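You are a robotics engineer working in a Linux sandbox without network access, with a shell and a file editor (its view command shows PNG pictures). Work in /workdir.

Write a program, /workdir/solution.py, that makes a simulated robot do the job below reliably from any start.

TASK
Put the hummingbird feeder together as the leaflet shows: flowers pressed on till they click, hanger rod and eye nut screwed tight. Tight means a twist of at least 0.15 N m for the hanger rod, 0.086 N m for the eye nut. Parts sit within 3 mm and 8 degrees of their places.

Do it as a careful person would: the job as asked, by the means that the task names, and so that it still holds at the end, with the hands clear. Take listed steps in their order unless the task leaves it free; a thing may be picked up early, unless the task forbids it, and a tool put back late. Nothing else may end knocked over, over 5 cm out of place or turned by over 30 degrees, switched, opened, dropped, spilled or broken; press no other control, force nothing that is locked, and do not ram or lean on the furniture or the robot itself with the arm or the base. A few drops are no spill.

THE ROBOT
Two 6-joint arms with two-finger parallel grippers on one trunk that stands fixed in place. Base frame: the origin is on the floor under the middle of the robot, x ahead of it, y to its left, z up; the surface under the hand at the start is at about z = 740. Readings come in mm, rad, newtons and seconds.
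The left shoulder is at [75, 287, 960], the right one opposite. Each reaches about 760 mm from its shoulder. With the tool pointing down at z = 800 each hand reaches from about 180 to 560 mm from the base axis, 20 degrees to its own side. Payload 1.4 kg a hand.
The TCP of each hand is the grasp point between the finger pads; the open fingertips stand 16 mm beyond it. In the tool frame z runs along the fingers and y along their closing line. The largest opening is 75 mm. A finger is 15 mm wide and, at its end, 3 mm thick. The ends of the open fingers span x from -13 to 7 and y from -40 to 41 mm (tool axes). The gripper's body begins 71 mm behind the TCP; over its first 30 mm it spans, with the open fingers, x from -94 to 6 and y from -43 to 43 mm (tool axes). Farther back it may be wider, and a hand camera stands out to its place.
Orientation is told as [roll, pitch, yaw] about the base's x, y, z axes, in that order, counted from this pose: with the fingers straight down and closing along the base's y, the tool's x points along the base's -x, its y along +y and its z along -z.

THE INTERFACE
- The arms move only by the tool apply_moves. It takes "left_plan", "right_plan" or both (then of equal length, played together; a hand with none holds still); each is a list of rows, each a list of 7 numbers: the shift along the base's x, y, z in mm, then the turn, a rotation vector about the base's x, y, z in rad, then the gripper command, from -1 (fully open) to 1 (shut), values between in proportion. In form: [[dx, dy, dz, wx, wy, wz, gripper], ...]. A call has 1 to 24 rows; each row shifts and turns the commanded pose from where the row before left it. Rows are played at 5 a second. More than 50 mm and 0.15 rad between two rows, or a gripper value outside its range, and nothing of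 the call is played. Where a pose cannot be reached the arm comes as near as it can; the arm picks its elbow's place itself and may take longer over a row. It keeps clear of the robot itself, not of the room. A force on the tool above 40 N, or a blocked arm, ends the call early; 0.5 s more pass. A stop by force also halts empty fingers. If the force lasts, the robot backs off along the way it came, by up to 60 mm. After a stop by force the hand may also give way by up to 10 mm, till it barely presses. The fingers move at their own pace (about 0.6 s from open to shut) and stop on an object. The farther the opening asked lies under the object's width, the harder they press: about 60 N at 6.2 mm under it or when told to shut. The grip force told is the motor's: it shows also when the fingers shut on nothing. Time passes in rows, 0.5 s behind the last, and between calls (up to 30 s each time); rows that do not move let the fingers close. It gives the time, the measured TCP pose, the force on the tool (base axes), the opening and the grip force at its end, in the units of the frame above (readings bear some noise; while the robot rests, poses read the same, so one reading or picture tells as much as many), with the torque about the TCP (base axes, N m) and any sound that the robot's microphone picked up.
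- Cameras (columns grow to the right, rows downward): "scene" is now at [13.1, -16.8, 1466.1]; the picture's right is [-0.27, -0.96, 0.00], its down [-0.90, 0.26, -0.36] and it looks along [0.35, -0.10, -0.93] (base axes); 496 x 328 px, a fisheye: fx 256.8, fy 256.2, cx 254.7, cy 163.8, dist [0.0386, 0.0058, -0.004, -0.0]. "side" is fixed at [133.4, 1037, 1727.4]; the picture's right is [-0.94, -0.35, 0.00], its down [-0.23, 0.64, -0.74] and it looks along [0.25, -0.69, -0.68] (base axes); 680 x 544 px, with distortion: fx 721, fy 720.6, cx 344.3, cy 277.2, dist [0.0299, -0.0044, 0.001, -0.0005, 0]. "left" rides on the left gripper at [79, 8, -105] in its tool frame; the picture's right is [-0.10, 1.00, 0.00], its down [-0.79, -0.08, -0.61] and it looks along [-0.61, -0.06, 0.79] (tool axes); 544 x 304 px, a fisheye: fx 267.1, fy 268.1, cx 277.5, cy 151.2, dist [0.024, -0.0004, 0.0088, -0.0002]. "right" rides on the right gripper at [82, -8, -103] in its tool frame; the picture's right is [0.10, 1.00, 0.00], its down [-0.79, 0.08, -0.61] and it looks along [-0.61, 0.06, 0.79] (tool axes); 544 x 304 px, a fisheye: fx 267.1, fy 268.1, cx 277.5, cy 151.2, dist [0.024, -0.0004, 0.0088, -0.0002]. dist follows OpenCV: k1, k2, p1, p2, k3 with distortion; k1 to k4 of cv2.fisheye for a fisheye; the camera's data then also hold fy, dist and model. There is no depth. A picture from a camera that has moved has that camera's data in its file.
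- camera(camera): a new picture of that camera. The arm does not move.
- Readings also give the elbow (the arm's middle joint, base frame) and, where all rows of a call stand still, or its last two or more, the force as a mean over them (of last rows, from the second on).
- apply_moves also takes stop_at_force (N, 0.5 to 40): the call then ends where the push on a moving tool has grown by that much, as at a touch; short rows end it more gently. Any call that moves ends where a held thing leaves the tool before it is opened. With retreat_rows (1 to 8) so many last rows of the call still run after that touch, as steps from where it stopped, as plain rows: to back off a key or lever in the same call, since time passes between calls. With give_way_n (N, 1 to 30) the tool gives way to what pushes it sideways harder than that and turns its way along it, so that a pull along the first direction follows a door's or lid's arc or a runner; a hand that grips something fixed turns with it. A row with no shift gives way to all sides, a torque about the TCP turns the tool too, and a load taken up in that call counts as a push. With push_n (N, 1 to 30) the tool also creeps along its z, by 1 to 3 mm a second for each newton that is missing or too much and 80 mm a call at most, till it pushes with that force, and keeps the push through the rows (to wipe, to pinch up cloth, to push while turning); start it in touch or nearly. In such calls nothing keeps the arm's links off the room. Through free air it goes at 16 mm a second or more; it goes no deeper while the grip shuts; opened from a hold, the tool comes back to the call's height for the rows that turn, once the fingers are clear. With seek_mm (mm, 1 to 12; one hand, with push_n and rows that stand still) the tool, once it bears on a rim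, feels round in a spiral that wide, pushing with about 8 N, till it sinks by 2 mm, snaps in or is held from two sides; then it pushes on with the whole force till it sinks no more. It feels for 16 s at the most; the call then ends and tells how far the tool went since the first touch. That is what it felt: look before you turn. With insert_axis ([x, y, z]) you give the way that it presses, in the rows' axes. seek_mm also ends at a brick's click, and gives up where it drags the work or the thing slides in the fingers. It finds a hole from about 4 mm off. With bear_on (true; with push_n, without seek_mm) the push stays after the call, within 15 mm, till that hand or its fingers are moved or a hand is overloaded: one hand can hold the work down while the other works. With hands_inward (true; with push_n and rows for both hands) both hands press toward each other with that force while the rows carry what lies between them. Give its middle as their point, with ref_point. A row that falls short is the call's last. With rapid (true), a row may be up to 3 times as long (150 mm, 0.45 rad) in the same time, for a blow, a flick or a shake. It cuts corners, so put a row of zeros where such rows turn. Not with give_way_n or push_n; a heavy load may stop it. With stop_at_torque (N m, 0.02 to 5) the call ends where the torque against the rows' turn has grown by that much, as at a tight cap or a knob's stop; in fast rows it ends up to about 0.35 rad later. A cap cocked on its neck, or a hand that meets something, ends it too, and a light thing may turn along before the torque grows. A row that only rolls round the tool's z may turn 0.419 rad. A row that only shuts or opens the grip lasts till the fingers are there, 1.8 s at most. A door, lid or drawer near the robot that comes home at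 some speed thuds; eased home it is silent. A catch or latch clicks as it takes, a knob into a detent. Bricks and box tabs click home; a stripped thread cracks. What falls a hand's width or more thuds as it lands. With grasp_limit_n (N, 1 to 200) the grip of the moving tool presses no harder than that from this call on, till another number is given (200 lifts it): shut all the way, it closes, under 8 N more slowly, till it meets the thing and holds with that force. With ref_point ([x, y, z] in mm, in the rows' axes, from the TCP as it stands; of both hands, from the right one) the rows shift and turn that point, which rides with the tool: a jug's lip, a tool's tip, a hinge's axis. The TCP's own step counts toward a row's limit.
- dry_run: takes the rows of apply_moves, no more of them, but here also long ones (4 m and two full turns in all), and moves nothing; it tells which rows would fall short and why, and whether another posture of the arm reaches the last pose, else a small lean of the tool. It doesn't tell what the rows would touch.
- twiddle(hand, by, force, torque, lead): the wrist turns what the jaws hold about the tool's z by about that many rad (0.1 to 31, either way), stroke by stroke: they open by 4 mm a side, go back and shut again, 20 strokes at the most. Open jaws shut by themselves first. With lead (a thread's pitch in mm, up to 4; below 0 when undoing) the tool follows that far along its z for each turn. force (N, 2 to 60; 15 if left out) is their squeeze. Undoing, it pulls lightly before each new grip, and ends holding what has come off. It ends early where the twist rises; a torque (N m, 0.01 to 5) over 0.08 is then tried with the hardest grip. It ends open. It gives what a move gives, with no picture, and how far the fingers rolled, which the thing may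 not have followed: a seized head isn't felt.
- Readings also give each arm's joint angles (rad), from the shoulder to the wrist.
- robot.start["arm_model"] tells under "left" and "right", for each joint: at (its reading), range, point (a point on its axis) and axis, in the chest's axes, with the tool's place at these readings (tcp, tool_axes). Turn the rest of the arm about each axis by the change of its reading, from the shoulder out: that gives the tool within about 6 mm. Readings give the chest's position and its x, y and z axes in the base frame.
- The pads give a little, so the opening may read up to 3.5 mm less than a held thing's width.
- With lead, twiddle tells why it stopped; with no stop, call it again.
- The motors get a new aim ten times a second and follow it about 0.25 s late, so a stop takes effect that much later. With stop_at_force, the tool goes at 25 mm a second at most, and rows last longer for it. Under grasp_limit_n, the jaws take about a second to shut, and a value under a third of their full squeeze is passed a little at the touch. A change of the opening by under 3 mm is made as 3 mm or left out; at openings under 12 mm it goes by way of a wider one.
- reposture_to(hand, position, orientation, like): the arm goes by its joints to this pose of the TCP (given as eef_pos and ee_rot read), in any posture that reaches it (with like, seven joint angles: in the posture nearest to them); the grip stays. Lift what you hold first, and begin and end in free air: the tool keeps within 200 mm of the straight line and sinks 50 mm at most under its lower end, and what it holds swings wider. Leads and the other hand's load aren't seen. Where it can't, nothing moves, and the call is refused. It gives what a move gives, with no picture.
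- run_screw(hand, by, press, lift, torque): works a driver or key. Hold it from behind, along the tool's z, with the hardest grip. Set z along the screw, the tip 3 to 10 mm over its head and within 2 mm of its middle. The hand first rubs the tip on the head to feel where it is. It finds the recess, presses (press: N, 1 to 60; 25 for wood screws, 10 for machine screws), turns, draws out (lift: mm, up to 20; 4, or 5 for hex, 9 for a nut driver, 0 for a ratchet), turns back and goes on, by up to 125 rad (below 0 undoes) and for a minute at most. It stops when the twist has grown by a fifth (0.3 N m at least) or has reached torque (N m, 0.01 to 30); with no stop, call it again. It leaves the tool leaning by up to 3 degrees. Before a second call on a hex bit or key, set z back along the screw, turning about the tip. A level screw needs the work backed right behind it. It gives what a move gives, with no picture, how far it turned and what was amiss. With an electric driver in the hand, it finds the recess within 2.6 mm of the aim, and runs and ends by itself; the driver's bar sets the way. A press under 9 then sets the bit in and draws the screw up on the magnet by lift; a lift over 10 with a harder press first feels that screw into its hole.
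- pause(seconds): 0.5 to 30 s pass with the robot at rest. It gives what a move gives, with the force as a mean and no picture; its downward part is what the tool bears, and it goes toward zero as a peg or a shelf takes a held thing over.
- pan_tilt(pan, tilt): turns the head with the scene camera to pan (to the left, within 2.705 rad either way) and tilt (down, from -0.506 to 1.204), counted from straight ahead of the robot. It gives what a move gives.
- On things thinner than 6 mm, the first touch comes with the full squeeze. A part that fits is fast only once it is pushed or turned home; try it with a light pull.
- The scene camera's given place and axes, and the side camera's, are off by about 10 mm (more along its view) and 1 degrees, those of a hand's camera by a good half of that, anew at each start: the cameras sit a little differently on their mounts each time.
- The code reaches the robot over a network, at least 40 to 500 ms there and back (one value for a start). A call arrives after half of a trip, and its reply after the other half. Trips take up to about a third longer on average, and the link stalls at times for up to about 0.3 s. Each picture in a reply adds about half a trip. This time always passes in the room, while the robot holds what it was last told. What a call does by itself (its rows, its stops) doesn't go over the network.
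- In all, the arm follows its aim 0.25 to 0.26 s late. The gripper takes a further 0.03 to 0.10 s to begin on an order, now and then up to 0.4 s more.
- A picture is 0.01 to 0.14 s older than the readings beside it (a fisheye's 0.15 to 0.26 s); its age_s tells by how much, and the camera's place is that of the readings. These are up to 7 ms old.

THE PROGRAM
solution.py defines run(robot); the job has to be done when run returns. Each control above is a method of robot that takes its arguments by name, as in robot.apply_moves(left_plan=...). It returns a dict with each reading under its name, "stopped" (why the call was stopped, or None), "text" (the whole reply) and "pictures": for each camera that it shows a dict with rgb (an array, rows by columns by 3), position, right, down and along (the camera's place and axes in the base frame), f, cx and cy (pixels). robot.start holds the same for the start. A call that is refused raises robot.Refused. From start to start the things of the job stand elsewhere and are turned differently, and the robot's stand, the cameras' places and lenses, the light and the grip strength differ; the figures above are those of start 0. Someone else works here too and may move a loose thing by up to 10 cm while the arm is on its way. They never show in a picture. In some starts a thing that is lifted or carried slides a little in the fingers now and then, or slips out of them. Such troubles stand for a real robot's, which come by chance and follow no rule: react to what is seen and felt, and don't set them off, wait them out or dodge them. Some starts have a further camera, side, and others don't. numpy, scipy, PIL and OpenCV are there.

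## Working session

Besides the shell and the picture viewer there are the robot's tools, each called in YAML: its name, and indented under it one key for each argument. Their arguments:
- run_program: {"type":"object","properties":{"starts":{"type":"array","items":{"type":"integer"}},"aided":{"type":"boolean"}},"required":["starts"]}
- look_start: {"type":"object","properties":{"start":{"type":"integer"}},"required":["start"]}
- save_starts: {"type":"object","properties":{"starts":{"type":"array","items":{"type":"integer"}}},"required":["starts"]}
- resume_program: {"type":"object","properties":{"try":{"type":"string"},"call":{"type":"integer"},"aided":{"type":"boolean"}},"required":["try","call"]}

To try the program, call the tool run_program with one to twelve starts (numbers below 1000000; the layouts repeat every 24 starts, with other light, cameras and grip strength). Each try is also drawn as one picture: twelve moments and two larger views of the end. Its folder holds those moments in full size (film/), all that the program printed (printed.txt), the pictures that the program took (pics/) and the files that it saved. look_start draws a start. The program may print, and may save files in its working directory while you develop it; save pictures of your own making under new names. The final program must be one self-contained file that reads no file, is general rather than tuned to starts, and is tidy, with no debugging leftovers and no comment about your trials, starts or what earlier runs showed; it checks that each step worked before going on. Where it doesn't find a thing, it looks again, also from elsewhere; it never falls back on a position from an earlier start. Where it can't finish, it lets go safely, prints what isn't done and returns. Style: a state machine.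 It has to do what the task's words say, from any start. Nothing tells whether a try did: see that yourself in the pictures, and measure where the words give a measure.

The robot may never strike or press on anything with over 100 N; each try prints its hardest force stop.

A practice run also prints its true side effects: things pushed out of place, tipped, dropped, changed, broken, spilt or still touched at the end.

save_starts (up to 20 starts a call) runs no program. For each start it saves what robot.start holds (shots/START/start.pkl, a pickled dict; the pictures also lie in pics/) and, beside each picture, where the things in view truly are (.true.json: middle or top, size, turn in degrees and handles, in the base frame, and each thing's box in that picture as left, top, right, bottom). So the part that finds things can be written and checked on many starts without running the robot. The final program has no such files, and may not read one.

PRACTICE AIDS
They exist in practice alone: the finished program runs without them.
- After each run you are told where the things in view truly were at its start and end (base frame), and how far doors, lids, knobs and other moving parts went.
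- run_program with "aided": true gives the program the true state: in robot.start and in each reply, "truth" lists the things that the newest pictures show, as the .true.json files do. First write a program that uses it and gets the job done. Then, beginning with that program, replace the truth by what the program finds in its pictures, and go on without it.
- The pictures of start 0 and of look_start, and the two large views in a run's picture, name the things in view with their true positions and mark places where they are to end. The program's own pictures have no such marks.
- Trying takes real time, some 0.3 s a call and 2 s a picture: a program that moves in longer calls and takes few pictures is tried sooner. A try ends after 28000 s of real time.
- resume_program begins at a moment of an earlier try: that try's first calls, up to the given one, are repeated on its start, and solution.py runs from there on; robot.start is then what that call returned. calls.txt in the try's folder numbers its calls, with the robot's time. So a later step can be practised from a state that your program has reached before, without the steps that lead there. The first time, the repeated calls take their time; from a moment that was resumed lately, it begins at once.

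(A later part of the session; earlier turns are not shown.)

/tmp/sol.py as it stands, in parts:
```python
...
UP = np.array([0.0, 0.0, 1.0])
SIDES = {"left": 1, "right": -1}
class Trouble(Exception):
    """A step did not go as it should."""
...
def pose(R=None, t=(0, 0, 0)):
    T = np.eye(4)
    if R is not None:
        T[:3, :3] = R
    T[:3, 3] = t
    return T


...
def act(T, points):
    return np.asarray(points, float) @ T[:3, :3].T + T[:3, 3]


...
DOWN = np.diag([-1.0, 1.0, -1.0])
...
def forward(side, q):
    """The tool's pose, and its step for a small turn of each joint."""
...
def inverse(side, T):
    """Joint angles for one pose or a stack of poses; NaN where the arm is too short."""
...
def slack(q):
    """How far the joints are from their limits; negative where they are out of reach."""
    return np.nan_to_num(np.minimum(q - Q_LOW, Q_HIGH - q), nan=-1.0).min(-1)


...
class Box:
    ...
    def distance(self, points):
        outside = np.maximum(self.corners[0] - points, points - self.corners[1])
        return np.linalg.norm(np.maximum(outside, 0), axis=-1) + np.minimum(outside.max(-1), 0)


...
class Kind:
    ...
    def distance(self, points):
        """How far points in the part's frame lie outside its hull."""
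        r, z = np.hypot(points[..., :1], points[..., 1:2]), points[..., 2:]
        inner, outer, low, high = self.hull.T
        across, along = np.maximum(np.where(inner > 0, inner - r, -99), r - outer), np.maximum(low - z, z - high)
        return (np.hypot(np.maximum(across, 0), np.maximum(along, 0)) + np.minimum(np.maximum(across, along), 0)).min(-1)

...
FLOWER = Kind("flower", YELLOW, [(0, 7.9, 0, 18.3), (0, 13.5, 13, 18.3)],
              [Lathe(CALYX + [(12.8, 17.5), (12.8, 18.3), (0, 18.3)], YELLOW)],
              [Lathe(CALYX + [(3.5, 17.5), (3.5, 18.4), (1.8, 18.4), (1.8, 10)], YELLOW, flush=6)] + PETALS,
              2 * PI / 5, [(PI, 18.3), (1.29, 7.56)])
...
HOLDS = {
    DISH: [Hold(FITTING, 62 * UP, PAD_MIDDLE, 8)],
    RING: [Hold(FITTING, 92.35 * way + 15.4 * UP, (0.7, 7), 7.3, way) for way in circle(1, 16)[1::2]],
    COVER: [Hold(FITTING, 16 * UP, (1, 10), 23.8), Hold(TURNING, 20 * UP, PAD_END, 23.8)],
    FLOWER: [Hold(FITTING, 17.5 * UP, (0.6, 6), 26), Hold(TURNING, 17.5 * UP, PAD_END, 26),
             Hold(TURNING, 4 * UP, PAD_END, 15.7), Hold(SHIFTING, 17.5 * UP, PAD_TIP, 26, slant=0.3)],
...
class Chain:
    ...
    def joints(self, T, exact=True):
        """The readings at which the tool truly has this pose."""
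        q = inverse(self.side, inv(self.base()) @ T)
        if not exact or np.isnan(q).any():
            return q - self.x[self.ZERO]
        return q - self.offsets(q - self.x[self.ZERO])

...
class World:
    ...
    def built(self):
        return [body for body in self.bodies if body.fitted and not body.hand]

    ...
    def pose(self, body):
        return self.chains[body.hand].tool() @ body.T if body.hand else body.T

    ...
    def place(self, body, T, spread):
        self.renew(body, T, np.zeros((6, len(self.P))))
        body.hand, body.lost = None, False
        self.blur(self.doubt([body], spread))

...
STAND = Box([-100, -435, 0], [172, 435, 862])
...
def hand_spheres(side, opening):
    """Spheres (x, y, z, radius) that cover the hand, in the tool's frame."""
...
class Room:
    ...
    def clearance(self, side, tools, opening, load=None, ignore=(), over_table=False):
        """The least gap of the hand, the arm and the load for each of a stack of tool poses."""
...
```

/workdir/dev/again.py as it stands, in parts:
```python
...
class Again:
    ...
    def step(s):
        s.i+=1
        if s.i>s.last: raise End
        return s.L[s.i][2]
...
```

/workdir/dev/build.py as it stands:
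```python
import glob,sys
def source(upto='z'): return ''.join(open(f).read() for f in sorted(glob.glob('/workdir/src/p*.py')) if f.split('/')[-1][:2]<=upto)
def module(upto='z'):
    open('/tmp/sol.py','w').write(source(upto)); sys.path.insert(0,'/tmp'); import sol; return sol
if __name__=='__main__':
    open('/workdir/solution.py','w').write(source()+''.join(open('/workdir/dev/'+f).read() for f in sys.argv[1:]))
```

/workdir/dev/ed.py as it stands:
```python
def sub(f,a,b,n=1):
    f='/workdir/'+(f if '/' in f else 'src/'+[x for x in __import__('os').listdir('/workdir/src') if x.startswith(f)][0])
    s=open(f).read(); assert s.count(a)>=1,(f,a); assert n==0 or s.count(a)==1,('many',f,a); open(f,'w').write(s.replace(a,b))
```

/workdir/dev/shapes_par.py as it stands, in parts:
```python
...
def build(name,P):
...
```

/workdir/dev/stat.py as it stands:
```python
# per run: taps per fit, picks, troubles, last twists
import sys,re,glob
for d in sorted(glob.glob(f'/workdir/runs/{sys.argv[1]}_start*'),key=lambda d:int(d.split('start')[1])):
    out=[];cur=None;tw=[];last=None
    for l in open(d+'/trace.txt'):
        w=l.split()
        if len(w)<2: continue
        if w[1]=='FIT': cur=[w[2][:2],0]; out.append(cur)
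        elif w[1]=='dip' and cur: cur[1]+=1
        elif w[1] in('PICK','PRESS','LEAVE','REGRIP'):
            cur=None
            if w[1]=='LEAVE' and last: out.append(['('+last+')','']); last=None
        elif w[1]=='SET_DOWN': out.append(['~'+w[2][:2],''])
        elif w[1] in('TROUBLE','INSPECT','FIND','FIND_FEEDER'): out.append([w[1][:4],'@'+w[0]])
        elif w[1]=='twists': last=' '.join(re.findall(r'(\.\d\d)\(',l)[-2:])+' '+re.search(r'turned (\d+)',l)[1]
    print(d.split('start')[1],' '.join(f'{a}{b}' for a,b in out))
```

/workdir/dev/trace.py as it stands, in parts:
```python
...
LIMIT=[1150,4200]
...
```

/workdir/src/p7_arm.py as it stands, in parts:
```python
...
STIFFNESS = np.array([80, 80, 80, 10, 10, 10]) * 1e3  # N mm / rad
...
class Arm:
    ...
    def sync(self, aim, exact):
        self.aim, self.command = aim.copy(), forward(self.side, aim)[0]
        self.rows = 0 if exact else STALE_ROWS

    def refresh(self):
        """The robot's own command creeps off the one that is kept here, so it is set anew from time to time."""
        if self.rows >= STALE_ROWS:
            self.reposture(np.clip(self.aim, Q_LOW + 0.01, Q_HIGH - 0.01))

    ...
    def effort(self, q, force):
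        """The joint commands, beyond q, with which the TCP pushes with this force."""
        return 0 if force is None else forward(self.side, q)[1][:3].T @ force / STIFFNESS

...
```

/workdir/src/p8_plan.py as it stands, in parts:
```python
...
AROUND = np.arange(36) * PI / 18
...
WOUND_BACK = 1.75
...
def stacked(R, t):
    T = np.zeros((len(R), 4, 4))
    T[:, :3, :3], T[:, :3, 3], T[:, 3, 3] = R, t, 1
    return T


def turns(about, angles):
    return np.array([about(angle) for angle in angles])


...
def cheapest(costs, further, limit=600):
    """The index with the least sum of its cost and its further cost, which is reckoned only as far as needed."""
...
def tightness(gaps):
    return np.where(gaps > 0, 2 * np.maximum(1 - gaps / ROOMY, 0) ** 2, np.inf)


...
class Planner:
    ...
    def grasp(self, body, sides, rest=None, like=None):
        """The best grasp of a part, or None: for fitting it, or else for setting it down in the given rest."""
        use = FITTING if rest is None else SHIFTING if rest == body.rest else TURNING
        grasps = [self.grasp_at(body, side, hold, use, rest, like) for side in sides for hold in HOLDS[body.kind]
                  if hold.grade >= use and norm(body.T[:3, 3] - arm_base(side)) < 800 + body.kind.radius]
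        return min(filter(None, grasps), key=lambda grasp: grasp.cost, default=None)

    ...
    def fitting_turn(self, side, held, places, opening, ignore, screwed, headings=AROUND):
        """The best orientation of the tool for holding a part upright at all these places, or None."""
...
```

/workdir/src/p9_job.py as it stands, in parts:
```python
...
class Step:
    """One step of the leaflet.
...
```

View /workdir/start0/pics/000_side.png

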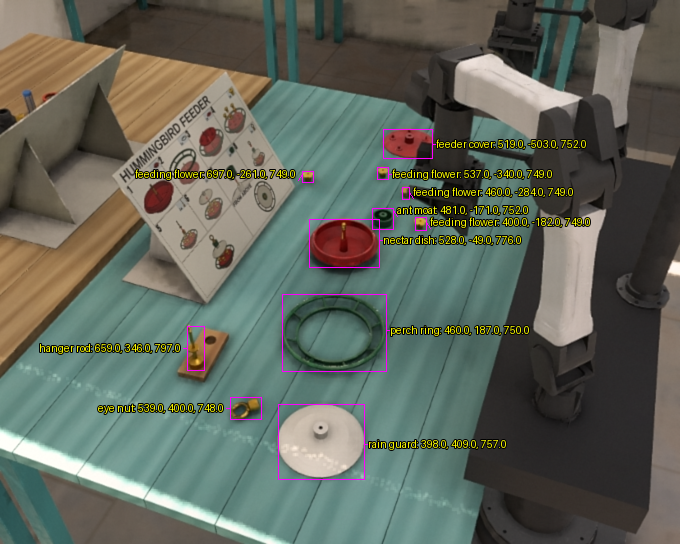

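```bash
cd /workdir && python dev/stat.py 021 | cut -c1-260; grep -B4 -A1 "left the tool" runs/0{18,19,20,21}*/trace.txt | grep -v TROUBLE | cut -c1-200 | head -90
```

```text
9 TROU@38 ~fl ~di ri0 TROU@102 ri0 TROU@122 ri1 co1 fl1 fl1 fl1 ~fl fl1 ~fl fl1 INSP@404 ~ro ro1 (.30 .34 39) gu1 mo1 ~nu INSP@681 ~nu nu1 (.24 .24 38)
11 ~di ri1 ~co co1 fl1 ~fl fl1 fl1 fl1 ~fl fl1 INSP@324 ~ro ro1 (.29 .28 38) gu0 TROU@523 gu1 mo1 TROU@615 FIND@619 INSP@623 TROU@648 FIND@652 INSP@657 ~nu INSP@685 ~nu nu1 (.21 .26 38)
48 ~di ri1 co1 fl1 fl1 fl1 fl1 TROU@249 TROU@262 ~fl fl1 FIND@319 TROU@325 TROU@334 TROU@342 TROU@345 INSP@348 FIND@353 INSP@375 FIND@378 INSP@400 FIND@402 INSP@424 TROU@427 INSP@430 FIND@432 INSP@454 FIND@456 INSP@479 FIND@481 INSP@503
51 ~di ri1 co1 fl1 INSP@140 ~fl fl1 fl1 ~fl fl1 fl1 ~ro ro1 (.32 .30 38) gu1 ~mo mo1 ~nu nu1 (.22 .28 39)
54 ~co ~di ri1 co1 fl1 fl1 fl1 INSP@219 ~fl fl1 fl1 INSP@305 ~ro ro1 (.20 .33 39) gu1 mo1 ~nu ~nu nu1 (.29 .26 38)
62 ~fl ~di ri1 co1 fl1 fl1 INSP@194 TROU@213 ~fl fl1 ~fl fl1 fl1 ~ro ro1 (.31 .39 39) gu1 mo1 ~nu ~nu nu1 (.25 .23 38)
63 ~di ri1 INSP@82 ~co co1 ~fl fl1 fl1 fl1 fl1 fl1 INSP@325 ~ro ro1 (.04 .29 39) gu1 mo1 ~nu ~nu nu1 (.25 .25 39)
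65 ~di ri1 co1 fl1 INSP@136 ~fl fl1 ~fl fl1 fl1 fl1 INSP@309 ~ro ro1 (.27 .35 39) gu1 mo1 TROU@543 INSP@546 FIND@553 TROU@560 ~nu ~nu nu1 (.14 .24 38)
68 ~fl ~di ri1 co1 TROU@143 fl1 fl1 ~fl fl1 fl1 ~fl fl1 ~ro ro1 (.28 .32 38) gu1 mo1 ~nu ~nu nu1 (.24 .21 39)
70 ~di ri1 co2 fl1 ~fl fl1 fl1 fl1 fl1 INSP@307 ~ro ro1 (.28 .28 38) gu1 mo1 ~nu ~nu nu1 (.15 .22 39)
runs/018_start5/trace.txt-2255   look left 0.0s nut:0.82/205/0.6 +1   
runs/018_start5/trace.txt-2256   glide [1.8 0.8 4.5]  [1.8, -0.3, 1.9]
runs/018_start5/trace.txt-2257   look left 0.1s nut:0.74/205/1.0 +1   
runs/018_start5/trace.txt-2261   settled [-1.8 -0.4 -2.1 -0.6  2.3  3.3] 
runs/018_start5/trace.txt:2262    !! [] stopped in row 1 (left hand): the held thing left the tool; the commanded pose is now the measured one
runs/018_start5/trace.txt-2262 RECOVER nut t=3648
--
runs/018_start7/trace.txt-1212   glide [-2.3 -0.2 -2.2]  [0.1, 0.6, 1.2]
runs/018_start7/trace.txt-1213   look left 0.0s nut:0.72/205/1.0 +1   
runs/018_start7/trace.txt-1216   settled [  0.5  -0.8   0.5   1.6   3.1 -10. ] 
runs/018_start7/trace.txt-1217   fingers 0.0 32.2 35.9 
runs/018_start7/trace.txt:1218    !! [] stopped in row 9 (left hand): the held thing left the tool; the commanded pose is now the measured one
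runs/018_start7/trace.txt-1218 RECOVER nut t=1915
--
runs/018_start7/trace.txt-1441   look left 0.0s nut:0.70/168/0.9 +2  inhand [-33.3  -0.3   4. ] [977.7   5.9 209.9] 
runs/018_start7/trace.txt-1441 SET_DOWN nut t=2208
runs/018_start7/trace.txt-1441   berth [490 140] [  0.    0.1 -10. ]
runs/018_start7/trace.txt-1443   look left 0.0s nut:0.72/170/0.7 +2  inhand [-33.3  -0.2   3.9] [978.4   9.2 206.6] 
runs/018_start7/trace.txt:1444    !! [] stopped in row 6 (left hand): the held thing left the tool; the commanded pose is now the measured one
runs/018_start7/trace.txt-1444 RECOVER nut t=2212
--
runs/018_start7/trace.txt-1555   glide [1.5 0.9 0.7]  [-1.0, -1.0, 0.8]
runs/018_start7/trace.txt-1556   look left 0.0s nut:0.68/204/1.2 +2   
runs/018_start7/trace.txt-1560   settled [-0.   0.6 -0.9 -3.3  3.   7.2] 
runs/018_start7/trace.txt-1561   fingers 0.0 32.2 36.8 
runs/018_start7/trace.txt:1562    !! [] stopped in row 7 (left hand): the held thing left the tool; the commanded pose is now the measured one
runs/018_start7/trace.txt-1562 RECOVER nut t=2369
--
runs/018_start7/trace.txt-1711   glide [-0.7  1.1 -2.9]  [0.3, -0.1, 2.2]
runs/018_start7/trace.txt-1712   look left 0.0s nut:0.70/205/0.8 +2   
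runs/018_start7/trace.txt-1714   settled [ 0.1  0.3 -0.7 -2.4  3.1  8.3] 
runs/018_start7/trace.txt-1715   fingers 0.0 32.2 35.7 
runs/018_start7/trace.txt:1716    !! [] stopped in row 7 (left hand): the held thing left the tool; the commanded pose is now the measured one
runs/018_start7/trace.txt-1716 RECOVER nut t=2577
--
runs/018_start7/trace.txt-3318   glide [ 2.4  0.1 -0. ]  [-1.1, -0.3, 1.7]
runs/018_start7/trace.txt-3319   look left 0.0s nut:0.66/206/0.7 +2   
runs/018_start7/trace.txt-3322   settled [ 0.4  0.3 -0.2 -4.3  2.1 13. ] 
runs/018_start7/trace.txt-3323   fingers 0.0 32.2 35.9 
runs/018_start7/trace.txt:3324    !! [] stopped in row 7 (left hand): the held thing left the tool; the commanded pose is now the measured one
runs/018_start7/trace.txt-3324 RECOVER nut t=4708
--
runs/018_start7/trace.txt-4183 SET_DOWN nut t=5842
runs/018_start7/trace.txt-4183   berth [490 140] [  0.  -0. -10.]
runs/018_start7/trace.txt-4185   look left 0.0s nut:0.68/170/0.7 +2  inhand [-30.5   0.1   4.6] [976.2  -7.8 216.7] 
runs/018_start7/trace.txt-4186   settled [ 1.7 -0.2  1.2 -3.7 -8.6 -0.5] 
runs/018_start7/trace.txt:4187    !! [] stopped in row 5 (left hand): the held thing left the tool; the commanded pose is now the measured one
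runs/018_start7/trace.txt-4187 RECOVER nut t=5847
--
runs/018_start8/trace.txt-5435   look right 0.0s nut:0.75/198/1.1 +2   
runs/018_start8/trace.txt-5436   glide [-1.  -1.8 -1.7]  [1.5, 1.3, 1.8]
runs/018_start8/trace.txt-5437   look right 0.0s nut:0.76/204/0.4 +2   
runs/018_start8/trace.txt-5441   settled [-2.6 -1.  -3.3  4.5 13.1 -5.1] 
runs/018_start8/trace.txt:5442    !! [] stopped in row 1 (right hand): the held thing left the tool; the commanded pose is now the measured one
runs/018_start8/trace.txt-5442 RECOVER nut t=7983
--
runs/019_start7/trace.txt-  63   fingers 0.0 5.9 51.4 
runs/019_start7/trace.txt-  64   glide [ 2.6 -0.6  6. ]  [-0.2, 0.1, -2.7]
runs/019_start7/trace.txt-  65   look left 0.1s ring:0.88/210/0.9 +4  inhand [-4.8 92.4 22.6] [   -3.6    -3.  -1000. ] 
runs/019_start7/trace.txt-  65 FIT ring t=101
runs/019_start7/trace.txt:  66    !! ['heard: thud'] stopped in row 9 (left hand): the held thing left the tool; the commanded pose is now the measured one
runs/019_start7/trace.txt-  66 RECOVER ring t=104
--
runs/020_start13/trace.txt-  45   glide [0.9 0.4 5.2]  [2.2, 2.1, -2.9]
runs/020_start13/trace.txt-  46   look right 0.1s dish:0.87/69/0.5 +5  inhand [ 5.9 -0.1 60.8] [-101.7    2.5 -994.8] 
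runs/020_start13/trace.txt-  46 SET_DOWN dish t=87
runs/020_start13/trace.txt-  46   berth [300.  40.] [ 0.6  0.8 -9.9]
runs/020_start13/trace.txt:  47    !! [] stopped in row 6 (right hand): the held thing left the tool; the commanded pose is now the measured one
runs/020_start13/trace.txt-  47 RECOVER dish t=90
--
runs/020_start13/trace.txt- 592   glide [ 5.6  2.3 14.3]  [-0.3, 0.1, -2.7]
runs/020_start13/trace.txt- 593   look right 0.0s nut:0.52/28/1.4 +1  inhand [2.9 0.1 4.2] [-719.9  -75.8  689.9] 
runs/020_start13/trace.txt- 593 SET_DOWN nut t=1190
runs/020_start13/trace.txt- 593   berth [ 270 -140] [-0.1  5.  -8.6]
runs/020_start13/trace.txt: 594    !! [] stopped in row 6 (right hand): the held thing left the tool; the commanded pose is now the measured one
runs/020_start13/trace.txt- 594 RECOVER nut t=1193
--
runs/020_start13/trace.txt- 802   look left 0.0s nut:0.79/206/0.5 +1   
runs/020_start13/trace.txt- 803   settled [-0.8  0.9 -0.5  7.3  3.  -0.4] 
runs/020_start13/trace.txt- 804   dip  [-1.8, 5.9, 4.1]
runs/020_start13/trace.txt- 805   fingers 0.0 32.3 34.7 
runs/020_start13/trace.txt: 806    !! [] stopped in row 8 (left hand): the held thing left the tool; the commanded pose is now the measured one
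runs/020_start13/trace.txt- 806 RECOVER nut t=1548
--
runs/020_start23/trace.txt- 552   glide [ 6.3  2.4 17.1]  [5.8, 2.4, -2.4]
runs/020_start23/trace.txt- 553   look left 0.0s nut:0.68/93/1.8 +1  inhand [-19.    0.7  34.2] [ 716.7  -28.3 -696.8] 
runs/020_start23/trace.txt- 553 SET_DOWN nut t=1028
runs/020_start23/trace.txt- 553   berth [450 460] [ 2.7 -6.6 -7. ]
runs/020_start23/trace.txt: 554    !! ['heard: thud'] stopped in row 9 (left hand): the held thing left the tool; the commanded pose is now the measured one
runs/020_start23/trace.txt- 554 RECOVER nut t=1031
```

```bash
cd /workdir && awk '$1>=30 && $1<=150' runs/021_start9/trace.txt | cut -c1-220
```

```text
  31   look left 0.1s  +9   
  31   site [300.   0.]
  31 PICK flow4 t=53 right rest 0 hold [ 0.   0.  17.5] lean 0.00 cant 0.00 cost 0.0
  35   look right 0.1s flow4:0.48/78/0.7 +3   
  38   look right 0.1s flow4:0.47/85/0.3X +3 lost flow4  
  38 TROUBLE Trouble('the flower is not to be seen where it should be')
  38 RECOVER flow4 t=71
  40   glide [ 0.4 -0.4  1.8]  [0.6, 1.1, -2.7]
  41   look right 0.5s  +4   
  41 PICK flow4 t=76 left rest 0 hold [ 0.   0.  17.5] lean 0.00 cant 0.00 cost 0.0
  46   look left 0.1s flow4:0.80/75/0.4 +5   
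  49   look left 0.1s flow4:0.80/82/0.3 +3   
  50   glide [-1.7 -1.1 -1. ]  [0.3, -0.4, 1.7]
  51   look left 0.1s flow4:0.78/97/0.4 +2   
  55   settled [-0.  -0.5  1.   1.8 -8.1 -7.9] 
  56   fingers 0.0 25.8 31.5 
  57   glide [ 0.3 -0.3  2.4]  [-1.2, 0.2, -1.8]
  58   look left 0.1s flow4:0.81/62/0.9 +3  inhand [ 0.4  0.2 21.9] [ -22.8  -11.1 -999.7] 
  58 SET_DOWN flow4 t=108
  58   berth [370 180] [  0.1  -0.2 -10. ]
  60   look left 0.1s flow4:0.80/57/0.7 +3  inhand [ 0.3  0.1 22.1] [ -29.   -11.9 -999.5] 
  61   settled [-0.3 -1.3 -1.4 -3.3  0.1 -3.9] 
  62   glide [ 0.1 -1.5 -1. ]  [-1.2, 0.9, 3.8]
  63   fingers 40.0 39.9 0.1 
  65   look left 0.1s flow4:0.84/79/0.3 +5   
  65 PICK dish t=120 left rest 0 hold [ 0.  0. 62.] lean 0.30 cant 0.00 cost 0.3
  68   look left 0.1s dish:0.78/94/1.1 +4   
  71   look left 0.1s dish:0.79/93/0.9 +3   
  72   glide [ 4.6 -2.4  4.3]  [-5.7, 3.6, 0.2]
  73   look left 0.1s dish:0.72/97/0.9 +3   
  77   settled [-0.8  0.5 -1.5 -0.9  2.7 -8.2] 
  78   fingers 0.0 6.9 44.2 
  79   glide [ 3.2 -1.9  3.1]  [-3.3, 1.9, -2.2]
  80   look left 0.1s dish:0.81/75/0.3 +3  inhand [18.1 -0.2 60.7] [-290.5    3.  -956.9] 
  80 SET_DOWN dish t=141
  80   berth [300.   0.] [ 1.9 -2.2 -9.6]
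  82   look left 0.1s dish:0.80/75/0.1 +5  inhand [18.1 -0.2 60.7] [-290.8    2.6 -956.8] 
  85   settled [-0.8  1.6 -0.3  0.4  1.7  8.9] 
  86   glide [ 1.9 -1.6 -1.7]  [-0.8, 2.0, 2.6]
  87   fingers 22.0 22.1 0.0 
  89   look left 0.1s dish:0.81/92/0.5 +5   
  89 PICK ring t=157 left rest None hold [-35.3 -85.3  15.4] lean 0.00 cant 0.00 cost 0.0
  91   look left 0.1s ring:0.88/263/0.9 +4   
  94   look left 0.1s ring:0.87/262/0.9 +2   
  95   glide [ 0.2  1.2 -2.3]  [-0.7, -0.1, 1.0]
  96   look left 0.1s ring:0.86/220/0.6 +2   
  98   settled [-0.8  0.9 -0.7  1.7 13.1 11. ] 
  99   fingers 0.0 5.7 31.9 
 100   glide [ 1.1 -0.3  4.7]  [0.6, -0.1, -2.7]
 101   look left 0.2s ring:0.89/221/2.9 +2  inhand [-7.9 92.6 22.5] [ -17.4   -1.1 -999.8] 
 101 FIT ring t=174
 102    !! [] stopped in row 9 (left hand): the held thing left the tool; the commanded pose is now the measured one
 102 TROUBLE Trouble('the left arm was stopped: stopped in row 9 (left hand): the held thing left the tool; the commanded pose is now the measured one')
 102 RECOVER ring t=177
 104   fingers 21.3 21.0 0.0 
 105   glide [ 2.1  0.6 -1.4]  [-5.6, 2.2, -1.9]
 106   look left 0.3s  +5   
 106 PICK ring t=184 left rest None hold [-35.3  85.3  15.4] lean 0.00 cant 0.00 cost 0.0
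 109   look left 0.0s ring:0.84/288/1.5 +2   
 112   look left 0.0s ring:0.86/280/0.8 +2   
 113   glide [ 0.1 -1.1 -0. ]  [-0.5, -1.4, 1.4]
 114   look left 0.0s ring:0.85/264/0.9 +2   
 118   settled [  0.3  -0.   -1.2  -1.4   1.2 -16.9] 
 119   fingers 0.0 6.1 32.4 
 120   glide [ 3.4 -0.2  5.5]  [0.1, 0.4, -1.6]
 121   look left 0.1s ring:0.93/263/1.3 +2  inhand [ -5.8 -92.5  23.3] [   -0.1     3.5 -1000. ] 
 121 FIT ring t=205
 122    !! [] stopped in row 7 (left hand): the held thing left the tool; the commanded pose is now the measured one
 122 TROUBLE Trouble('the left arm was stopped: stopped in row 7 (left hand): the held thing left the tool; the commanded pose is now the measured one')
 122 RECOVER ring t=208
 124   fingers 21.3 21.0 0.0 
 125   glide [-0.   0.7 -0.3]  [-5.8, 0.7, -1.2]
 126   look left 0.3s  +4   
 126 PICK ring t=214 left rest None hold [-85.3 -35.3  15.4] lean 0.00 cant 0.00 cost 0.1
 129   look left 0.1s ring:0.84/274/0.6 +2   
 132   look left 0.1s ring:0.86/259/0.9 +2   
 133   glide [ 0.9 -0.1  1.2]  [-0.6, -0.5, 1.1]
 134   look left 0.1s ring:0.82/220/0.4 +2   
 134   settled [ 0.9  0.2  0.  -0.2 -5.5  0.2] 
 135   fingers 0.0 6.1 52.4 
 136   glide [-0.2 -0.1  0.4]  [2.2, -1.1, -2.1]
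 137   look left 0.1s ring:0.92/213/1.0 +2  inhand [-5.1 92.4 20.6] [    4.     -6.3 -1000. ] 
 137 FIT ring t=231
 140   look left 0.1s ring:0.91/213/0.3 dish:0.82/79/1.2 +4  inhand [-5.3 92.4 20.8] [    3.9    -3.5 -1000. ] rel 1.34 -2.85 h 87.69 tilt -1 6
 143   look left 0.1s ring:0.87/207/0.1 dish:0.71/103/0.5 +2  inhand [-5.3 92.3 20.9] [    3.8    -2.7 -1000. ] rel -0.94 -1.29 h 43.23 tilt -3 9
 145   settled [-0.5 -0.3 -0.6  3.3 -5.7 39.1] rel 1.42 -1.37 h 39.97 tilt 6 3
 146   dip rel -1.66 4.48 h 27.39 tilt 22 -28 [-1.1, 3.1, 1.1]
 147   glide [ 0.2  0.5 -1.9] rel -1.11 3.40 h 23.97 tilt 2 -6 [0.5, -4.2, 2.1]
 147 LEAVE ring t=251
 148   fingers 21.3 21.0 0.1 rel -1.11 3.40 h 23.97 tilt 2 -6
 150   look left 0.1s ring:0.81/219/0.9 dish:0.75/77/2.6 +3   rel -0.82 3.10 h 24.14 tilt 0 -1
 150 PICK cove t=255 right rest None hold [ 0.  0. 16.] lean 0.00 cant 0.00 cost 0.0
```

```bash
cd /workdir && awk '($1>=505 && $1<=545) || ($1>=596 && $1<=700)' runs/021_start11/trace.txt | cut -c1-200
```

```text
 507   fingers 33.7 34.2 0.1 rel 2.13 -0.33 h 58.49 tilt -10 10
 507   twists 0.08(8) 0.05(11) 0.23(7) 0.29(17) 0.28(18) turned 38.9 rel -0.09 -0.01 h 59.72 tilt -2 -0
 507 LEAVE rod t=950
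 509   look left 0.1s rod:0.52/115/1.0 cove:0.66/34/0.7 +2   rel 0.29 -0.14 h 60.93 tilt 1 3
 509 PICK guar t=954 left rest None hold [ 0.  0. 27.] lean 0.00 cant 0.00 cost 0.0
 513   look left 0.0s guar:0.95/74/1.2 +1   
 516   look left 0.0s guar:0.95/75/0.9 +1   
 517   glide [ 1.7 -0.2 -0.4]  [0.3, 0.6, 2.3]
 518   look left 0.0s guar:0.91/79/1.0 +1   
 519   settled [-0.9 -0.6 -0.3 -1.1  9.4 -7. ] 
 520   fingers 0.0 22.8 36.3 
 521   glide [-0.8  0.3  1.5]  [0.2, 0.0, -2.5]
 522   look left 0.0s guar:0.94/71/0.3 +1  inhand [ 2.1 -0.  37.3] [   -8.4     2.6 -1000. ] 
 522 FIT guar t=973
 523    !! [] stopped in row 6 (left hand): the held thing left the tool; the commanded pose is now the measured one
 523 TROUBLE Trouble('the left arm was stopped: stopped in row 6 (left hand): the held thing left the tool; the commanded pose is now the measured one')
 523 RECOVER guar t=976
 525   fingers 37.8 38.1 0.1 
 526   glide [ 0.2  0.  -0.4]  [-1.4, -0.1, -3.2]
 527   look left 0.1s  +1   
 527 PICK guar t=982 left rest None hold [ 0.  0. 27.] lean 0.00 cant 0.00 cost 0.1
 530   look left 0.0s guar:0.92/78/0.8 +1   
 533   look left 0.0s guar:0.94/74/1.0 +1   
 534   glide [ 0.3 -0.3 -0.3]  [0.1, -0.1, 1.5]
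 535   look left 0.0s guar:0.92/75/0.7 +1   
 537   settled [ 0.2 -0.1 -0.1  5.4 -0.4 21.8] 
 538   fingers 0.0 22.8 37.1 
 539   glide [-1.   0.2  0.7]  [-0.4, 0.4, -1.6]
 540   look left 0.0s guar:0.93/74/0.2 +1  inhand [ 0.8  0.1 37.1] [   -3.5    -2.1 -1000. ] 
 540 FIT guar t=998
 543   look left 0.1s guar:0.93/71/0.1 cove:0.99/13/0.7 rod:0.58/53/0.5 +3  inhand [ 0.8  0.1 37.1] [   -2.8    -1.9 -1000. ] 
 596   fingers 59.6 59.7 0.1 rel 0.05 -0.28 h 69.94 tilt -4 -5
 598   look right 0.1s guar:0.98/58/0.7 rod:0.74/26/0.7 moat:0.69/118/0.7 +3   rel 0.09 -0.51 h 69.90 tilt 1 -3
 598 PICK nut t=1097 left rest 1 hold [ 3.9 -2.  24.9] lean 0.95 cant 0.00 cost 6.3
 604   look left 0.0s nut:0.79/141/2.8 +1   
 607   look left 0.0s nut:0.63/96/3.3 +1   
 608   glide [-1.1  0.8 -3.3]  [-8.2, 0.5, 1.3]
 609   look left 0.1s nut:0.46/84/3.2X +0 lost nut  
 613   settled [ -0.9  -0.7  -1.4   3.6  10.2 -11.5] 
 614   dip  [-8.5, 0.3, 3.9]
 615   fingers 0.0 23.7 35.5 
 615 TROUBLE Trouble('the fingers have not closed on the eye nut')
 615 RECOVER nut t=1130
 617   fingers 65.6 65.7 0.0 
 618   glide [0.1 0.2 2.5]  [7.0, -1.4, -1.7]
 619   look left 0.0s  +0 lost nut  
 619 FIND nut t=1136
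 623   look scene 0.4s  +1   
 623 INSPECT nut t=1146
 626   look left 0.3s nut:0.16/114/1.4 +1   
 626 PICK nut t=1154 left rest 1 hold [ 3.9 -2.  24.9] lean 0.95 cant 0.00 cost 7.2
 628   look left 0.0s nut:0.79/89/2.3 +1   
 631   look left 0.0s nut:0.74/94/2.4 +1   
 633   look left 0.0s nut:0.72/47/2.0 +1   
 635   look left 0.0s nut:0.88/51/1.6 +1   
 637   glide [ -4.7   0.2 -12.9]  [-3.3, -1.0, 2.2]
 638   look left 0.1s nut:0.48/93/1.6X +0 lost nut  
 646   settled [-1.6 -0.4 -2.   6.6  9.1 14.7] 
 647   dip  [-0.8, -0.4, 3.9]
 648   fingers 0.0 23.4 36.5 
 648 TROUBLE Trouble('the fingers have not closed on the eye nut')
 648 RECOVER nut t=1190
 650   fingers 65.6 65.1 0.0 
 651   glide [-2.   0.4  1.3]  [2.9, 0.5, -2.0]
 652   look left 0.0s  +0 lost nut  
 652 FIND nut t=1196
 657   look scene 0.2s  +1   
 657 INSPECT nut t=1206
 660   look left 0.3s nut:0.20/132/1.5 +1   
 660 PICK nut t=1214 left rest 1 hold [ 0.  0. 33.] lean 0.88 cant 0.00 cost 5.9
 662   look left 0.0s nut:0.90/71/1.3 +1   
 665   look left 0.0s nut:0.73/62/2.2 +1   
 666   glide [-0.7  0.5 -2.5]  [-9.7, -0.2, 1.8]
 667   look left 0.0s nut:0.54/49/3.4 +1   
 672   settled [ 1.  -0.3  0.8 10.4 -7.9 16.7] 
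 673   dip  [-6.7, 0.3, 4.1]
 674   fingers 0.0 30.6 36.3 
 675   glide [11.9 -1.3 25.3]  [-1.4, -0.4, -1.4]
 676   look left 0.0s nut:0.75/37/3.3 +1  inhand [-16.9  -7.   27.8] [ 850.   203.4 -485.9] 
 676 SET_DOWN nut t=1239
 676   berth [550 220] [ 7.8 -0.1 -6.3]
 679   look left 0.0s nut:0.24/150/1.7 +1  inhand [-19.7  -8.7  36. ] [ 717.7  262.9 -644.8] 
 681   settled [-1.9  0.  -0.   0.5  5.   1.1] 
 682   glide [ 2.2 -0.4  2.2]  [-0.2, -0.7, 1.0]
 683   fingers 46.4 46.8 0.1 
 685   look left 0.1s nut:0.63/155/3.1 +1   
 685 INSPECT nut t=1256
 688   look left 0.3s nut:0.14/122/1.5 +1   
 688 PICK nut t=1262 left rest 0 hold [ 0.  0. 33.] lean 0.92 cant 0.00 cost 3.4
 690   look left 0.0s nut:0.80/167/1.6 +1   
 693   look left 0.0s nut:0.72/168/1.3 +1   
 694   glide [-0.2  0.8  0.4]  [-2.9, 1.5, 2.0]
 695   look left 0.0s nut:0.79/143/1.9 +1   
 699   settled [ 1.2 -0.3 -0.2 -4.4 -2.4  1.7] 
 700   dip  [-3.9, 1.4, 5.5]
```

```bash
cd /workdir && cat dev/ed.py dev/ck.py && cat src/p4_world.py
```

```text
def sub(f,a,b,n=1):
    f='/workdir/'+(f if '/' in f else 'src/'+[x for x in __import__('os').listdir('/workdir/src') if x.startswith(f)][0])
    s=open(f).read(); assert s.count(a)>=1,(f,a); assert n==0 or s.count(a)==1,('many',f,a); open(f,'w').write(s.replace(a,b))
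import sys,pickle; sys.path.insert(0,'/workdir/dev'); import build
open('/tmp/sol.py','w').write(build.source()+open('/workdir/dev/trace.py').read()); sys.path.insert(0,'/tmp'); import sol as S
import numpy as np
class Fake:
    log=[0]; Refused=RuntimeError
def load(run,n):
    name,b=pickle.load(open(f'/workdir/runs/{run}/ck/{n}.pkl','rb')); j=S.Pk.loads(b); S.D['job']=j; j.rig.robot=Fake(); return j
_load=load
def load(run,n):
    j=_load(run,n)
    if hasattr(j.room,'block'): j.world.block=j.room.block@S.pose(S.rot_z(0.095),[-30,0,0])
    for b in j.world.bodies: b.__dict__.setdefault('extras',[])
    return j


# ---------------------------------------------------------------- the filter

class Chain:
    """How an arm truly lies against its readings: its values are a part of the filter's state."""

    ZERO, SAG, LASH, BASE, MOUNT, PLAY, DRIFT = (slice(a, b) for a, b in itertools.pairwise((0, 6, 12, 18, 24, 30, 36, 39)))
    SIZE = 39
    MEAN = np.r_[0, 0.02, 0, 0, 0, 0, 0, 0, 0, 0.003, 0.003, 0, -0.002, 0, 0, 0, -0.0015, -0.0013,
                 0, 0, 2.5, 0, -0.02, 0, np.zeros(15)]
    SPREAD = np.r_[[0.035] * 6, 0, 0, 0, 0.0015, 0.0015, 0.002, [0.0008] * 6, 7, 7, 6, 0.01, 0.012, 0.01,
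                   [6] * 3, [0.007] * 3, 0.001, 0.001, 0.001, 0.0015, 0.0015, 0.002, [0.4] * 3]

    def __init__(self, side, q, first):
        self.side, self.q, self.slot = side, q, slice(first, first + self.SIZE)
        self.x = self.MEAN.copy()
        self.heading = np.zeros(6)

    def load(self, q):
        """To which side of its slack the hand's weight pulls each joint."""
        T, J = forward(self.side, q)
        return np.tanh(-0.015 * (lever(T[:3, :3] @ [-34, 0, -115]) @ J)[2] / 0.05)

    def offsets(self, q):
        return self.x[self.ZERO] + self.x[self.SAG] * self.load(q) + self.x[self.LASH] * self.heading + self.x[self.PLAY]

    def base(self):
        foot = pose(t=arm_base(self.side))
        return shifted(nudged(foot, self.x[self.BASE]), self.x[self.DRIFT]) @ inv(foot)

    def mount(self):
        return nudged(nominal_mount(self.side), self.x[self.MOUNT])

    def tool(self, q=None, exact=True):
        q = self.q if q is None else q
        return self.base() @ forward(self.side, q + (self.offsets(q) if exact else self.x[self.ZERO]))[0]

    def joints(self, T, exact=True):
        """The readings at which the tool truly has this pose."""
        q = inverse(self.side, inv(self.base()) @ T)
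        if not exact or np.isnan(q).any():
            return q - self.x[self.ZERO]
        return q - self.offsets(q - self.x[self.ZERO])

    def reach(self, T):
        """The readings for this pose or, where the arm is too short for it, for the tool leaning outward a little."""
        across = unit(np.cross(T[:3, 3] - arm_base(self.side), UP))
        for angle in np.arange(0, 0.5, 0.01):
            q = self.joints(pose(rotation(angle * across) @ T[:3, :3], T[:3, 3]))
            if slack(q) > -0.015:
                return q
        raise Trouble(f"the {self.side} arm can't reach there")

    def drift(self):
        """How far the hand may be off its reckoned place; the most when the arm is stretched."""
        return self.SPREAD[self.DRIFT] + 25 * max(0, 0.85 - self.q[2]) ** 2

    def sensitivity(self):
        """The tool's step for a change of each value."""
        T, J = forward(self.side, self.q + self.offsets(self.q))
        return np.hstack([J, J * self.load(self.q), J * self.heading, lever(T[:3, 3] - arm_base(self.side)),
                          np.zeros((6, 6)), J, np.eye(6, 3)])


class World:
    """The estimate of the arms, the cameras and the parts, with one covariance over all of them."""

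    HEAD = slice(2 * Chain.SIZE, 2 * Chain.SIZE + 6)

    def __init__(self, start):
        self.chains = {side: Chain(side, joints_read(side, start), k * Chain.SIZE) for k, side in enumerate(SIDES)}
        self.head = np.zeros(6)
        self.block = None
        first = self.HEAD.stop
        self.bodies = [Body(kind, slice(first + 6 * k, first + 6 * k + 6)) for k, kind in enumerate(KIT)]
        self.P = np.diag(np.r_[Chain.SPREAD, Chain.SPREAD, 9, 9, 15, [0.015] * 3, np.zeros(6 * len(KIT))] ** 2)

    def known(self):
        return [body for body in self.bodies if not body.lost]

    def built(self):
        return [body for body in self.bodies if body.fitted and not body.hand]

    def held(self):
        return next((body for body in self.bodies if body.hand), None)

    def pose(self, body):
        return self.chains[body.hand].tool() @ body.T if body.hand else body.T

    def rows(self, slot, block):
        S = np.zeros((6, len(self.P)))
        S[:, slot] = block
        return S

    def tool_frame(self, side):
        """A frame is a pose together with its step, in base axes, for a change of the state."""
        chain = self.chains[side]
        return chain.tool(), self.rows(chain.slot, chain.sensitivity())

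    def carried_frame(self, side, T, slot):
        tool, S = self.tool_frame(side)
        R = tool[:3, :3]
        return tool @ T, lever(R @ T[:3, 3]) @ S + self.rows(slot, both(R))

    def body_frame(self, body):
        if body.hand:
            return self.carried_frame(body.hand, body.T, body.slot)
        return body.T, self.rows(body.slot, np.eye(6))

    def mount_slot(self, side):
        first = self.chains[side].slot.start
        return slice(first + Chain.MOUNT.start, first + Chain.MOUNT.stop)

    def camera_frame(self, view):
        if view.name in SIDES:
            return self.carried_frame(view.name, self.chains[view.name].mount(), self.mount_slot(view.name))
        return view.told @ nudged(pose(), self.head), self.rows(self.HEAD, both(view.told[:3, :3]))

    @staticmethod
    def relative(frame, other):
        """The other frame as seen from the first."""
        (A, SA), (B, SB) = frame, other
        return inv(A) @ B, both(A[:3, :3].T) @ (SB - lever(B[:3, 3] - A[:3, 3]) @ SA)

    def absorb(self, H, info, pull):
        """Takes in evidence, in information form, on the step H times the state's change."""
        PH = self.P @ H.T
        gain = PH @ np.linalg.inv(np.eye(len(H)) + info @ H @ PH)
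        change = gain @ pull
        self.P -= gain @ info @ PH.T
        self.P = (self.P + self.P.T) / 2
        for chain in self.chains.values():
            chain.x += change[chain.slot]
        self.head += change[self.HEAD]
        for body in self.bodies:
            if body.T is not None:
                body.T = nudged(body.T, change[body.slot])

    def absorb_fit(self, H, fit, doubt=None):
        """Takes in a fitted outline. The doubt is added to the state's only if the fit calls for it."""
        bend = 0.3 * (norm(fit.step[:3]) / 20 + norm(fit.step[3:]) / 0.1) ** 2
        floor = np.diag(np.r_[[0.05 + bend] * 3, [0.002 + bend / 100] * 3] ** 2)
        damping = np.linalg.inv(np.eye(6) + fit.info @ floor)
        info, pull = damping @ fit.info, damping @ fit.pull
        if doubt is not None:
            narrow = H @ self.P @ H.T
            gains = [pull @ C @ np.linalg.solve(np.eye(6) + info @ C, pull)
                     for C in (narrow, narrow + H @ doubt @ (H @ doubt).T)]
            if gains[1] - gains[0] > 14:
                self.blur(doubt)
        self.absorb(H, info, pull)

    def require(self, H, step, spread):
        """Takes in that H times the state's change is this step."""
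        info = np.diag(np.broadcast_to(spread, len(H)) ** -2.0)
        self.absorb(H, info, info @ step)

    def follow(self, side, q):
        """Notes new joint readings; the farther a joint went, the less is known of its play."""
        chain = self.chains[side]
        moved = q - chain.q
        chain.q = q
        chain.heading = np.clip(chain.heading + moved * (abs(moved) > 0.0008) / 0.003, -1, 1)
        travel = abs(moved) + 0.1 * abs(moved).max()
        keep, spread = np.ones(Chain.SIZE), np.r_[Chain.SPREAD[:Chain.DRIFT.start], chain.drift()]
        keep[Chain.PLAY], keep[Chain.DRIFT] = np.exp(-travel / 0.15), math.exp(-travel.max() / 0.3)
        chain.x *= keep
        self.P[chain.slot] *= keep[:, None]
        self.P[:, chain.slot] *= keep
        self.P[chain.slot, chain.slot] += np.diag((1 - keep ** 2) * spread ** 2)

    def doubt(self, bodies, spread, pivot=None, axes=np.eye(3)):
        """The change of the state for steps of this spread that the bodies make together about a pivot."""
        G = np.zeros((len(self.P), 6))
        pivot = bodies[0].T[:3, 3] if pivot is None else pivot
        for body in bodies:
            G[body.slot] = lever(body.T[:3, 3] - pivot) @ both(axes) * spread
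        return G

    def hand_doubt(self, name):
        """The change of the state if the hand that bears this camera is off its reckoned place."""
        G = np.zeros((len(self.P), 3))
        if name in SIDES:
            G[self.chains[name].slot][Chain.DRIFT] = np.diag(self.chains[name].drift() / 2)
        return G

    def blur(self, doubt):
        self.P += doubt @ doubt.T

    def renew(self, body, T, H):
        """Gives a body a new pose whose error is H times the state's error."""
        self.P[body.slot] = H @ self.P
        self.P[:, body.slot] = self.P @ H.T
        body.T = T

    def place(self, body, T, spread):
        self.renew(body, T, np.zeros((6, len(self.P))))
        body.hand, body.lost = None, False
        self.blur(self.doubt([body], spread))

    def attach(self, body, side):
        if body.socketed and self.block is not None:
            self.block[:2, 3] = body.T[:2, 3]
        self.renew(body, *self.relative(self.tool_frame(side), self.body_frame(body)))
        body.hand, body.lost, body.socketed = side, False, False

    def detach(self, body):
        self.renew(body, *self.body_frame(body))
        body.hand = None
```

```bash
cd /workdir && cat > /tmp/e1.py <<'E'
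import sys; sys.path.insert(0,'/workdir/dev')
from ed import sub
sub('p7','''class Arm:
    """Commands''','''def effort(side, q, force):
    """The joint commands, beyond q, with which the TCP pushes with this force."""
    return 0 if force is None else forward(side, q)[1][:3].T @ force / STIFFNESS


class Arm:
    """Commands''')
sub('p7','''    def effort(self, q, force):
        """The joint commands, beyond q, with which the TCP pushes with this force."""
        return 0 if force is None else forward(self.side, q)[1][:3].T @ force / STIFFNESS

''','')
sub('p7','self.effort(goal, force)','effort(self.side, goal, force)')
sub('p7','self.effort(q, force)','effort(self.side, q, force)')
sub('p7','''            if reply["stopped"]:
                self.sync(self.q, exact=False)
                raise Trouble(f"the {self.side} arm was stopped: {reply['stopped']}")
''','''            if reply["stopped"] or "out of reach" in reply["text"]:
                self.sync(self.q, exact=False)
                self.refresh()
                raise Trouble(reply["stopped"] or f"the {self.side} arm has fallen short")
''')
sub('p8','''class Grasp:''','''def pushing_gaps(side, joints, push, opening):
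    """How far the hand is told to stay off the robot's stand while it pushes down, for a stack of joint angles."""
    spheres = hand_spheres(side, opening)
    tools = [forward(side, q + effort(side, q, -push * UP))[0] for q in joints]
    return np.array([(STAND.distance(act(T, spheres[:, :3])) - spheres[:, 3]).min() for T in tools]) - 6


class Grasp:''')
sub('p8','''    def fitting_turn(self, side, held, places, opening, ignore, screwed, headings=AROUND):''','''    def fitting_turn(self, step, side, held, places, opening, ignore, headings=AROUND):''')
sub('p8','''        if screwed:
            costs = np.where(np.isfinite(costs), abs(SIDES[side] * joints[0][:, 5] - WOUND_BACK), np.inf)
        best, _ = cheapest(costs, lambda batch: tightness(np.min(
            [self.room.clearance(side, poses[batch], opening, ignore=ignore) for poses in tools], 0)))
''','''        if step.thread:
            costs = np.where(np.isfinite(costs), abs(SIDES[side] * joints[0][:, 5] - WOUND_BACK), np.inf)

        def further(batch):
            gaps = [self.room.clearance(side, poses[batch], opening, ignore=ignore) for poses in tools]
            return tightness(np.min([*gaps, pushing_gaps(side, joints[-1][batch], step.pushes[-1], opening)], 0))

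        best, _ = cheapest(costs, further)
''')
sub('p9','''        self.done = False
        self.tries = 0
''','''        self.pushes = (10, 16, 22, 28, 34) if body.kind is FLOWER else (3,)
        self.done = False
        self.tries = 0
''')
sub('p9','''fitting_turn(arm.side, body.T, [step.place(step.clear), step.place(step.seat)],
                                      self.grasp.opening, [body], step.thread)''','''fitting_turn(step, arm.side, body.T, [step.place(step.clear), step.place(step.seat)],
                                      self.grasp.opening, [body])''')
sub('p9','''fitting_turn(arm.side, pose(DOWN, hold.in_tool), [act(body.T, hold.point)], opening,
                                      self.world.built(), step.thread, headings)''','''fitting_turn(step, arm.side, pose(DOWN, hold.in_tool), [act(body.T, hold.point)], opening,
                                      self.world.built(), headings)''')
sub('p9','''        arm, q, snaps = self.arm, self.arm.q, self.body.kind is FLOWER
''','''        arm, q = self.arm, self.arm.q
''')
sub('p9','for force in (10, 16, 22, 28, 34) if snaps else (3,):','for force in self.step.pushes:')
sub('p9','if snaps and not self.rig.clicked:','if self.body.kind is FLOWER and not self.rig.clicked:')
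E
python /tmp/e1.py && cat > /tmp/t.py <<'E'
import sys; sys.path.insert(0,'/workdir/dev')
import build, numpy as np
S=build.module()
np.set_printoptions(precision=0,suppress=True,linewidth=200)
print([ (k.name,[(h.point,h.in_tool) for h in S.HOLDS[k][:1]]) for k in (S.ROD,S.NUT)])
for side in S.SIDES:
  for x in (290,300):
    for y in (-20,90):
      for push in (10,19,28):
        h=S.HOLDS[S.ROD][0]
        R=S.turns(S.rot_z,S.AROUND)@S.DOWN
        T=S.stacked(R,np.array([x,y,740+60])+h.point-R@h.in_tool)
        q=S.inverse(side,T); ok=S.slack(q)>0.1
        print(side,x,y,push,S.pushing_gaps(side,q[ok],push,20).min().round(1)+6)
E
python /tmp/t.py
```

```text
[('hanger rod', [(array([ 0.,  0., 51.]), array([0., 0., 0.]))]), ('eye nut', [(array([ 0.,  0., 36.]), array([0., 0., 0.]))])]
left 290 -20 10 38.9
left 290 -20 19 19.9
left 290 -20 28 1.0999999999999996
left 290 90 10 43.9
left 290 90 19 28.4
left 290 90 28 13.7
left 300 -20 10 41.3
left 300 -20 19 23.7
left 300 -20 28 6.1
left 300 90 10 48.1
left 300 90 19 36.2
left 300 90 28 21.9
right 290 -20 10 42.0
right 290 -20 19 26.2
right 290 -20 28 10.7
right 290 90 10 32.6
right 290 90 19 9.1
right 290 90 28 -9.7
right 300 -20 10 44.1
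right 300 -20 19 29.0
right 300 -20 28 14.3
right 300 90 10 35.5
right 300 90 19 13.1
right 300 90 28 -3.0
```

```bash
cd /workdir && ls dev; ls runs/021_start48/ck | sort -n | tr '\n' ' '; sed -n 242,246p runs/021_start48/calls.txt | cut -c1-100; cat dev/resume.py 2>/dev/null
```

```text
W.pkl
again.py
armerr.py
armerr2.py
base0.py
batch.py
build.py
bundle.py
camfit.py
ck.py
collect.py
devlog.py
ed.py
finger.pkl
fingerfit.py
head.py
kin.py
kp.py
lay.py
logger.py
mont.py
ovl.py
press.py
replay.py
rp.py
shapes_par.py
slip.py
stat.py
synth.py
t_brass.py
t_leaf.py
t_nut.py
t_nutfit.py
t_red.py
t_rod.py
t_room.py
t_sc.py
t_survey.py
trace.py
vis0.py
vis1.py
x_common.py
x_probe.py
x_screw1.py
x_settle.py
31.pkl 47.pkl 54.pkl 69.pkl 77.pkl 80.pkl 96.pkl 115.pkl 118.pkl 132.pkl 142.pkl 145.pkl 148.pkl 162.pkl 173.pkl 176.pkl 179.pkl 193.pkl 213.pkl 215.pkl 218.pkl 231.pkl 243.pkl 249.pkl 253.pkl 262.pkl 266.pkl 282.pkl 290.pkl 305.pkl 314.pkl 316.pkl 319.pkl 322.pkl 325.pkl 328.pkl 334.pkl 337.pkl 342.pkl 345.pkl 348.pkl 353.pkl 375.pkl 378.pkl 400.pkl 402.pkl 424.pkl 427.pkl 430.pkl 432.pkl 454.pkl 456.pkl 479.pkl 481.pkl 503.pkl 505.pkl 242 411.9 s apply_moves
243 414.1 s apply_moves
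244 415.5 s apply_moves
245 416.3 s apply_moves
246 417.1 s apply_moves
```

```bash
cd /workdir && cat > dev/resume.py <<'E'
RESUME=('/workdir/runs/021_start48/ck/243.pkl',None)
LIMIT[0]=75
Step.pushes=property(lambda s:(10, 16, 22, 28, 34) if s.body.kind is FLOWER else (3,))
E
python dev/build.py trace.py resume.py
```

```text
(no output)
```

resume_program:
  try: "021_start48"
  call: 243

```text
start 48: the program ran to its end; ended at 527 s after 75 calls; force stops 0; side effects: feeder flower5 is still touched; picture: runs/022_start48/film.png
truly, at the start (base frame, mm): nectar dish middle [528.0, -49.0, 776.0], turned -84.0 degrees; perch ring middle [460.0, 187.0, 750.0], turned -101.0 degrees; feeder cover middle [519.0, -503.0, 752.0], turned 17.0 degrees; rain guard middle [398.0, 409.0, 757.0], turned 158.0 degrees; ant moat middle [481.0, -170.0, 752.0], turned 84.0 degrees; feeding flower middle [400.0, -182.0, 749.0], turned 77.0 degrees; feeding flower middle [460.0, -283.0, 749.0], turned 69.0 degrees; feeding flower middle [537.0, -340.0, 749.0], turned -39.0 degrees; feeding flower middle [379.0, -302.0, 749.0], turned 66.0 degrees; feeding flower middle [697.0, -261.0, 749.0], turned 22.0 degrees; hanger rod middle [659.0, 346.0, 797.0], turned -86.0 degrees; eye nut middle [539.0, 400.0, 748.0], turned 129.0 degrees
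truly, at the end (base frame, mm): nectar dish middle [301.0, -1.0, 776.0], turned -53.0 degrees; perch ring middle [300.0, 1.0, 774.0], turned -122.0 degrees; feeder cover middle [300.0, -1.0, 788.0], turned 34.0 degrees; rain guard middle [398.0, 409.0, 757.0], turned 158.0 degrees; ant moat middle [481.0, -170.0, 752.0], turned 84.0 degrees; feeding flower middle [342.0, 11.0, 794.0], turned 161.0 degrees; feeding flower middle [259.0, 14.0, 794.0], turned 138.0 degrees; feeding flower middle [273.0, -36.0, 794.0], turned 95.0 degrees; feeding flower middle [302.0, 43.0, 794.0], turned 67.0 degrees; feeding flower middle [327.0, -35.0, 805.0], turned 51.0 degrees; hanger rod middle [659.0, 346.0, 797.0], turned -86.0 degrees; eye nut middle [539.0, 400.0, 748.0], turned 129.0 degrees
Trouble: the right arm has fallen short.
st + 24]}, **options)
  File "solution.py", line 1528, in call
    self.reading = getattr(self.robot, control)(**arguments)
                   ~~~~~~~~~~~~~~~~~~~~~~~~~~~~^^^^^^^^^^^^^
  File "solution.py", line 2386, in g
    if len(s.log) > LIMIT[0] or time.time() - s.t0 > LIMIT[1]: raise Watchdog(f'watchdog after {len(s.log)} calls')
                                                               ^^^^^^^^^^^^^^^^^^^^^^^^^^^^^^^^^^^^^^^^^^^^^^^^^^^^
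<run_path>.Watchdog: watchdog after 76 calls

real 113s cpu 5s
```

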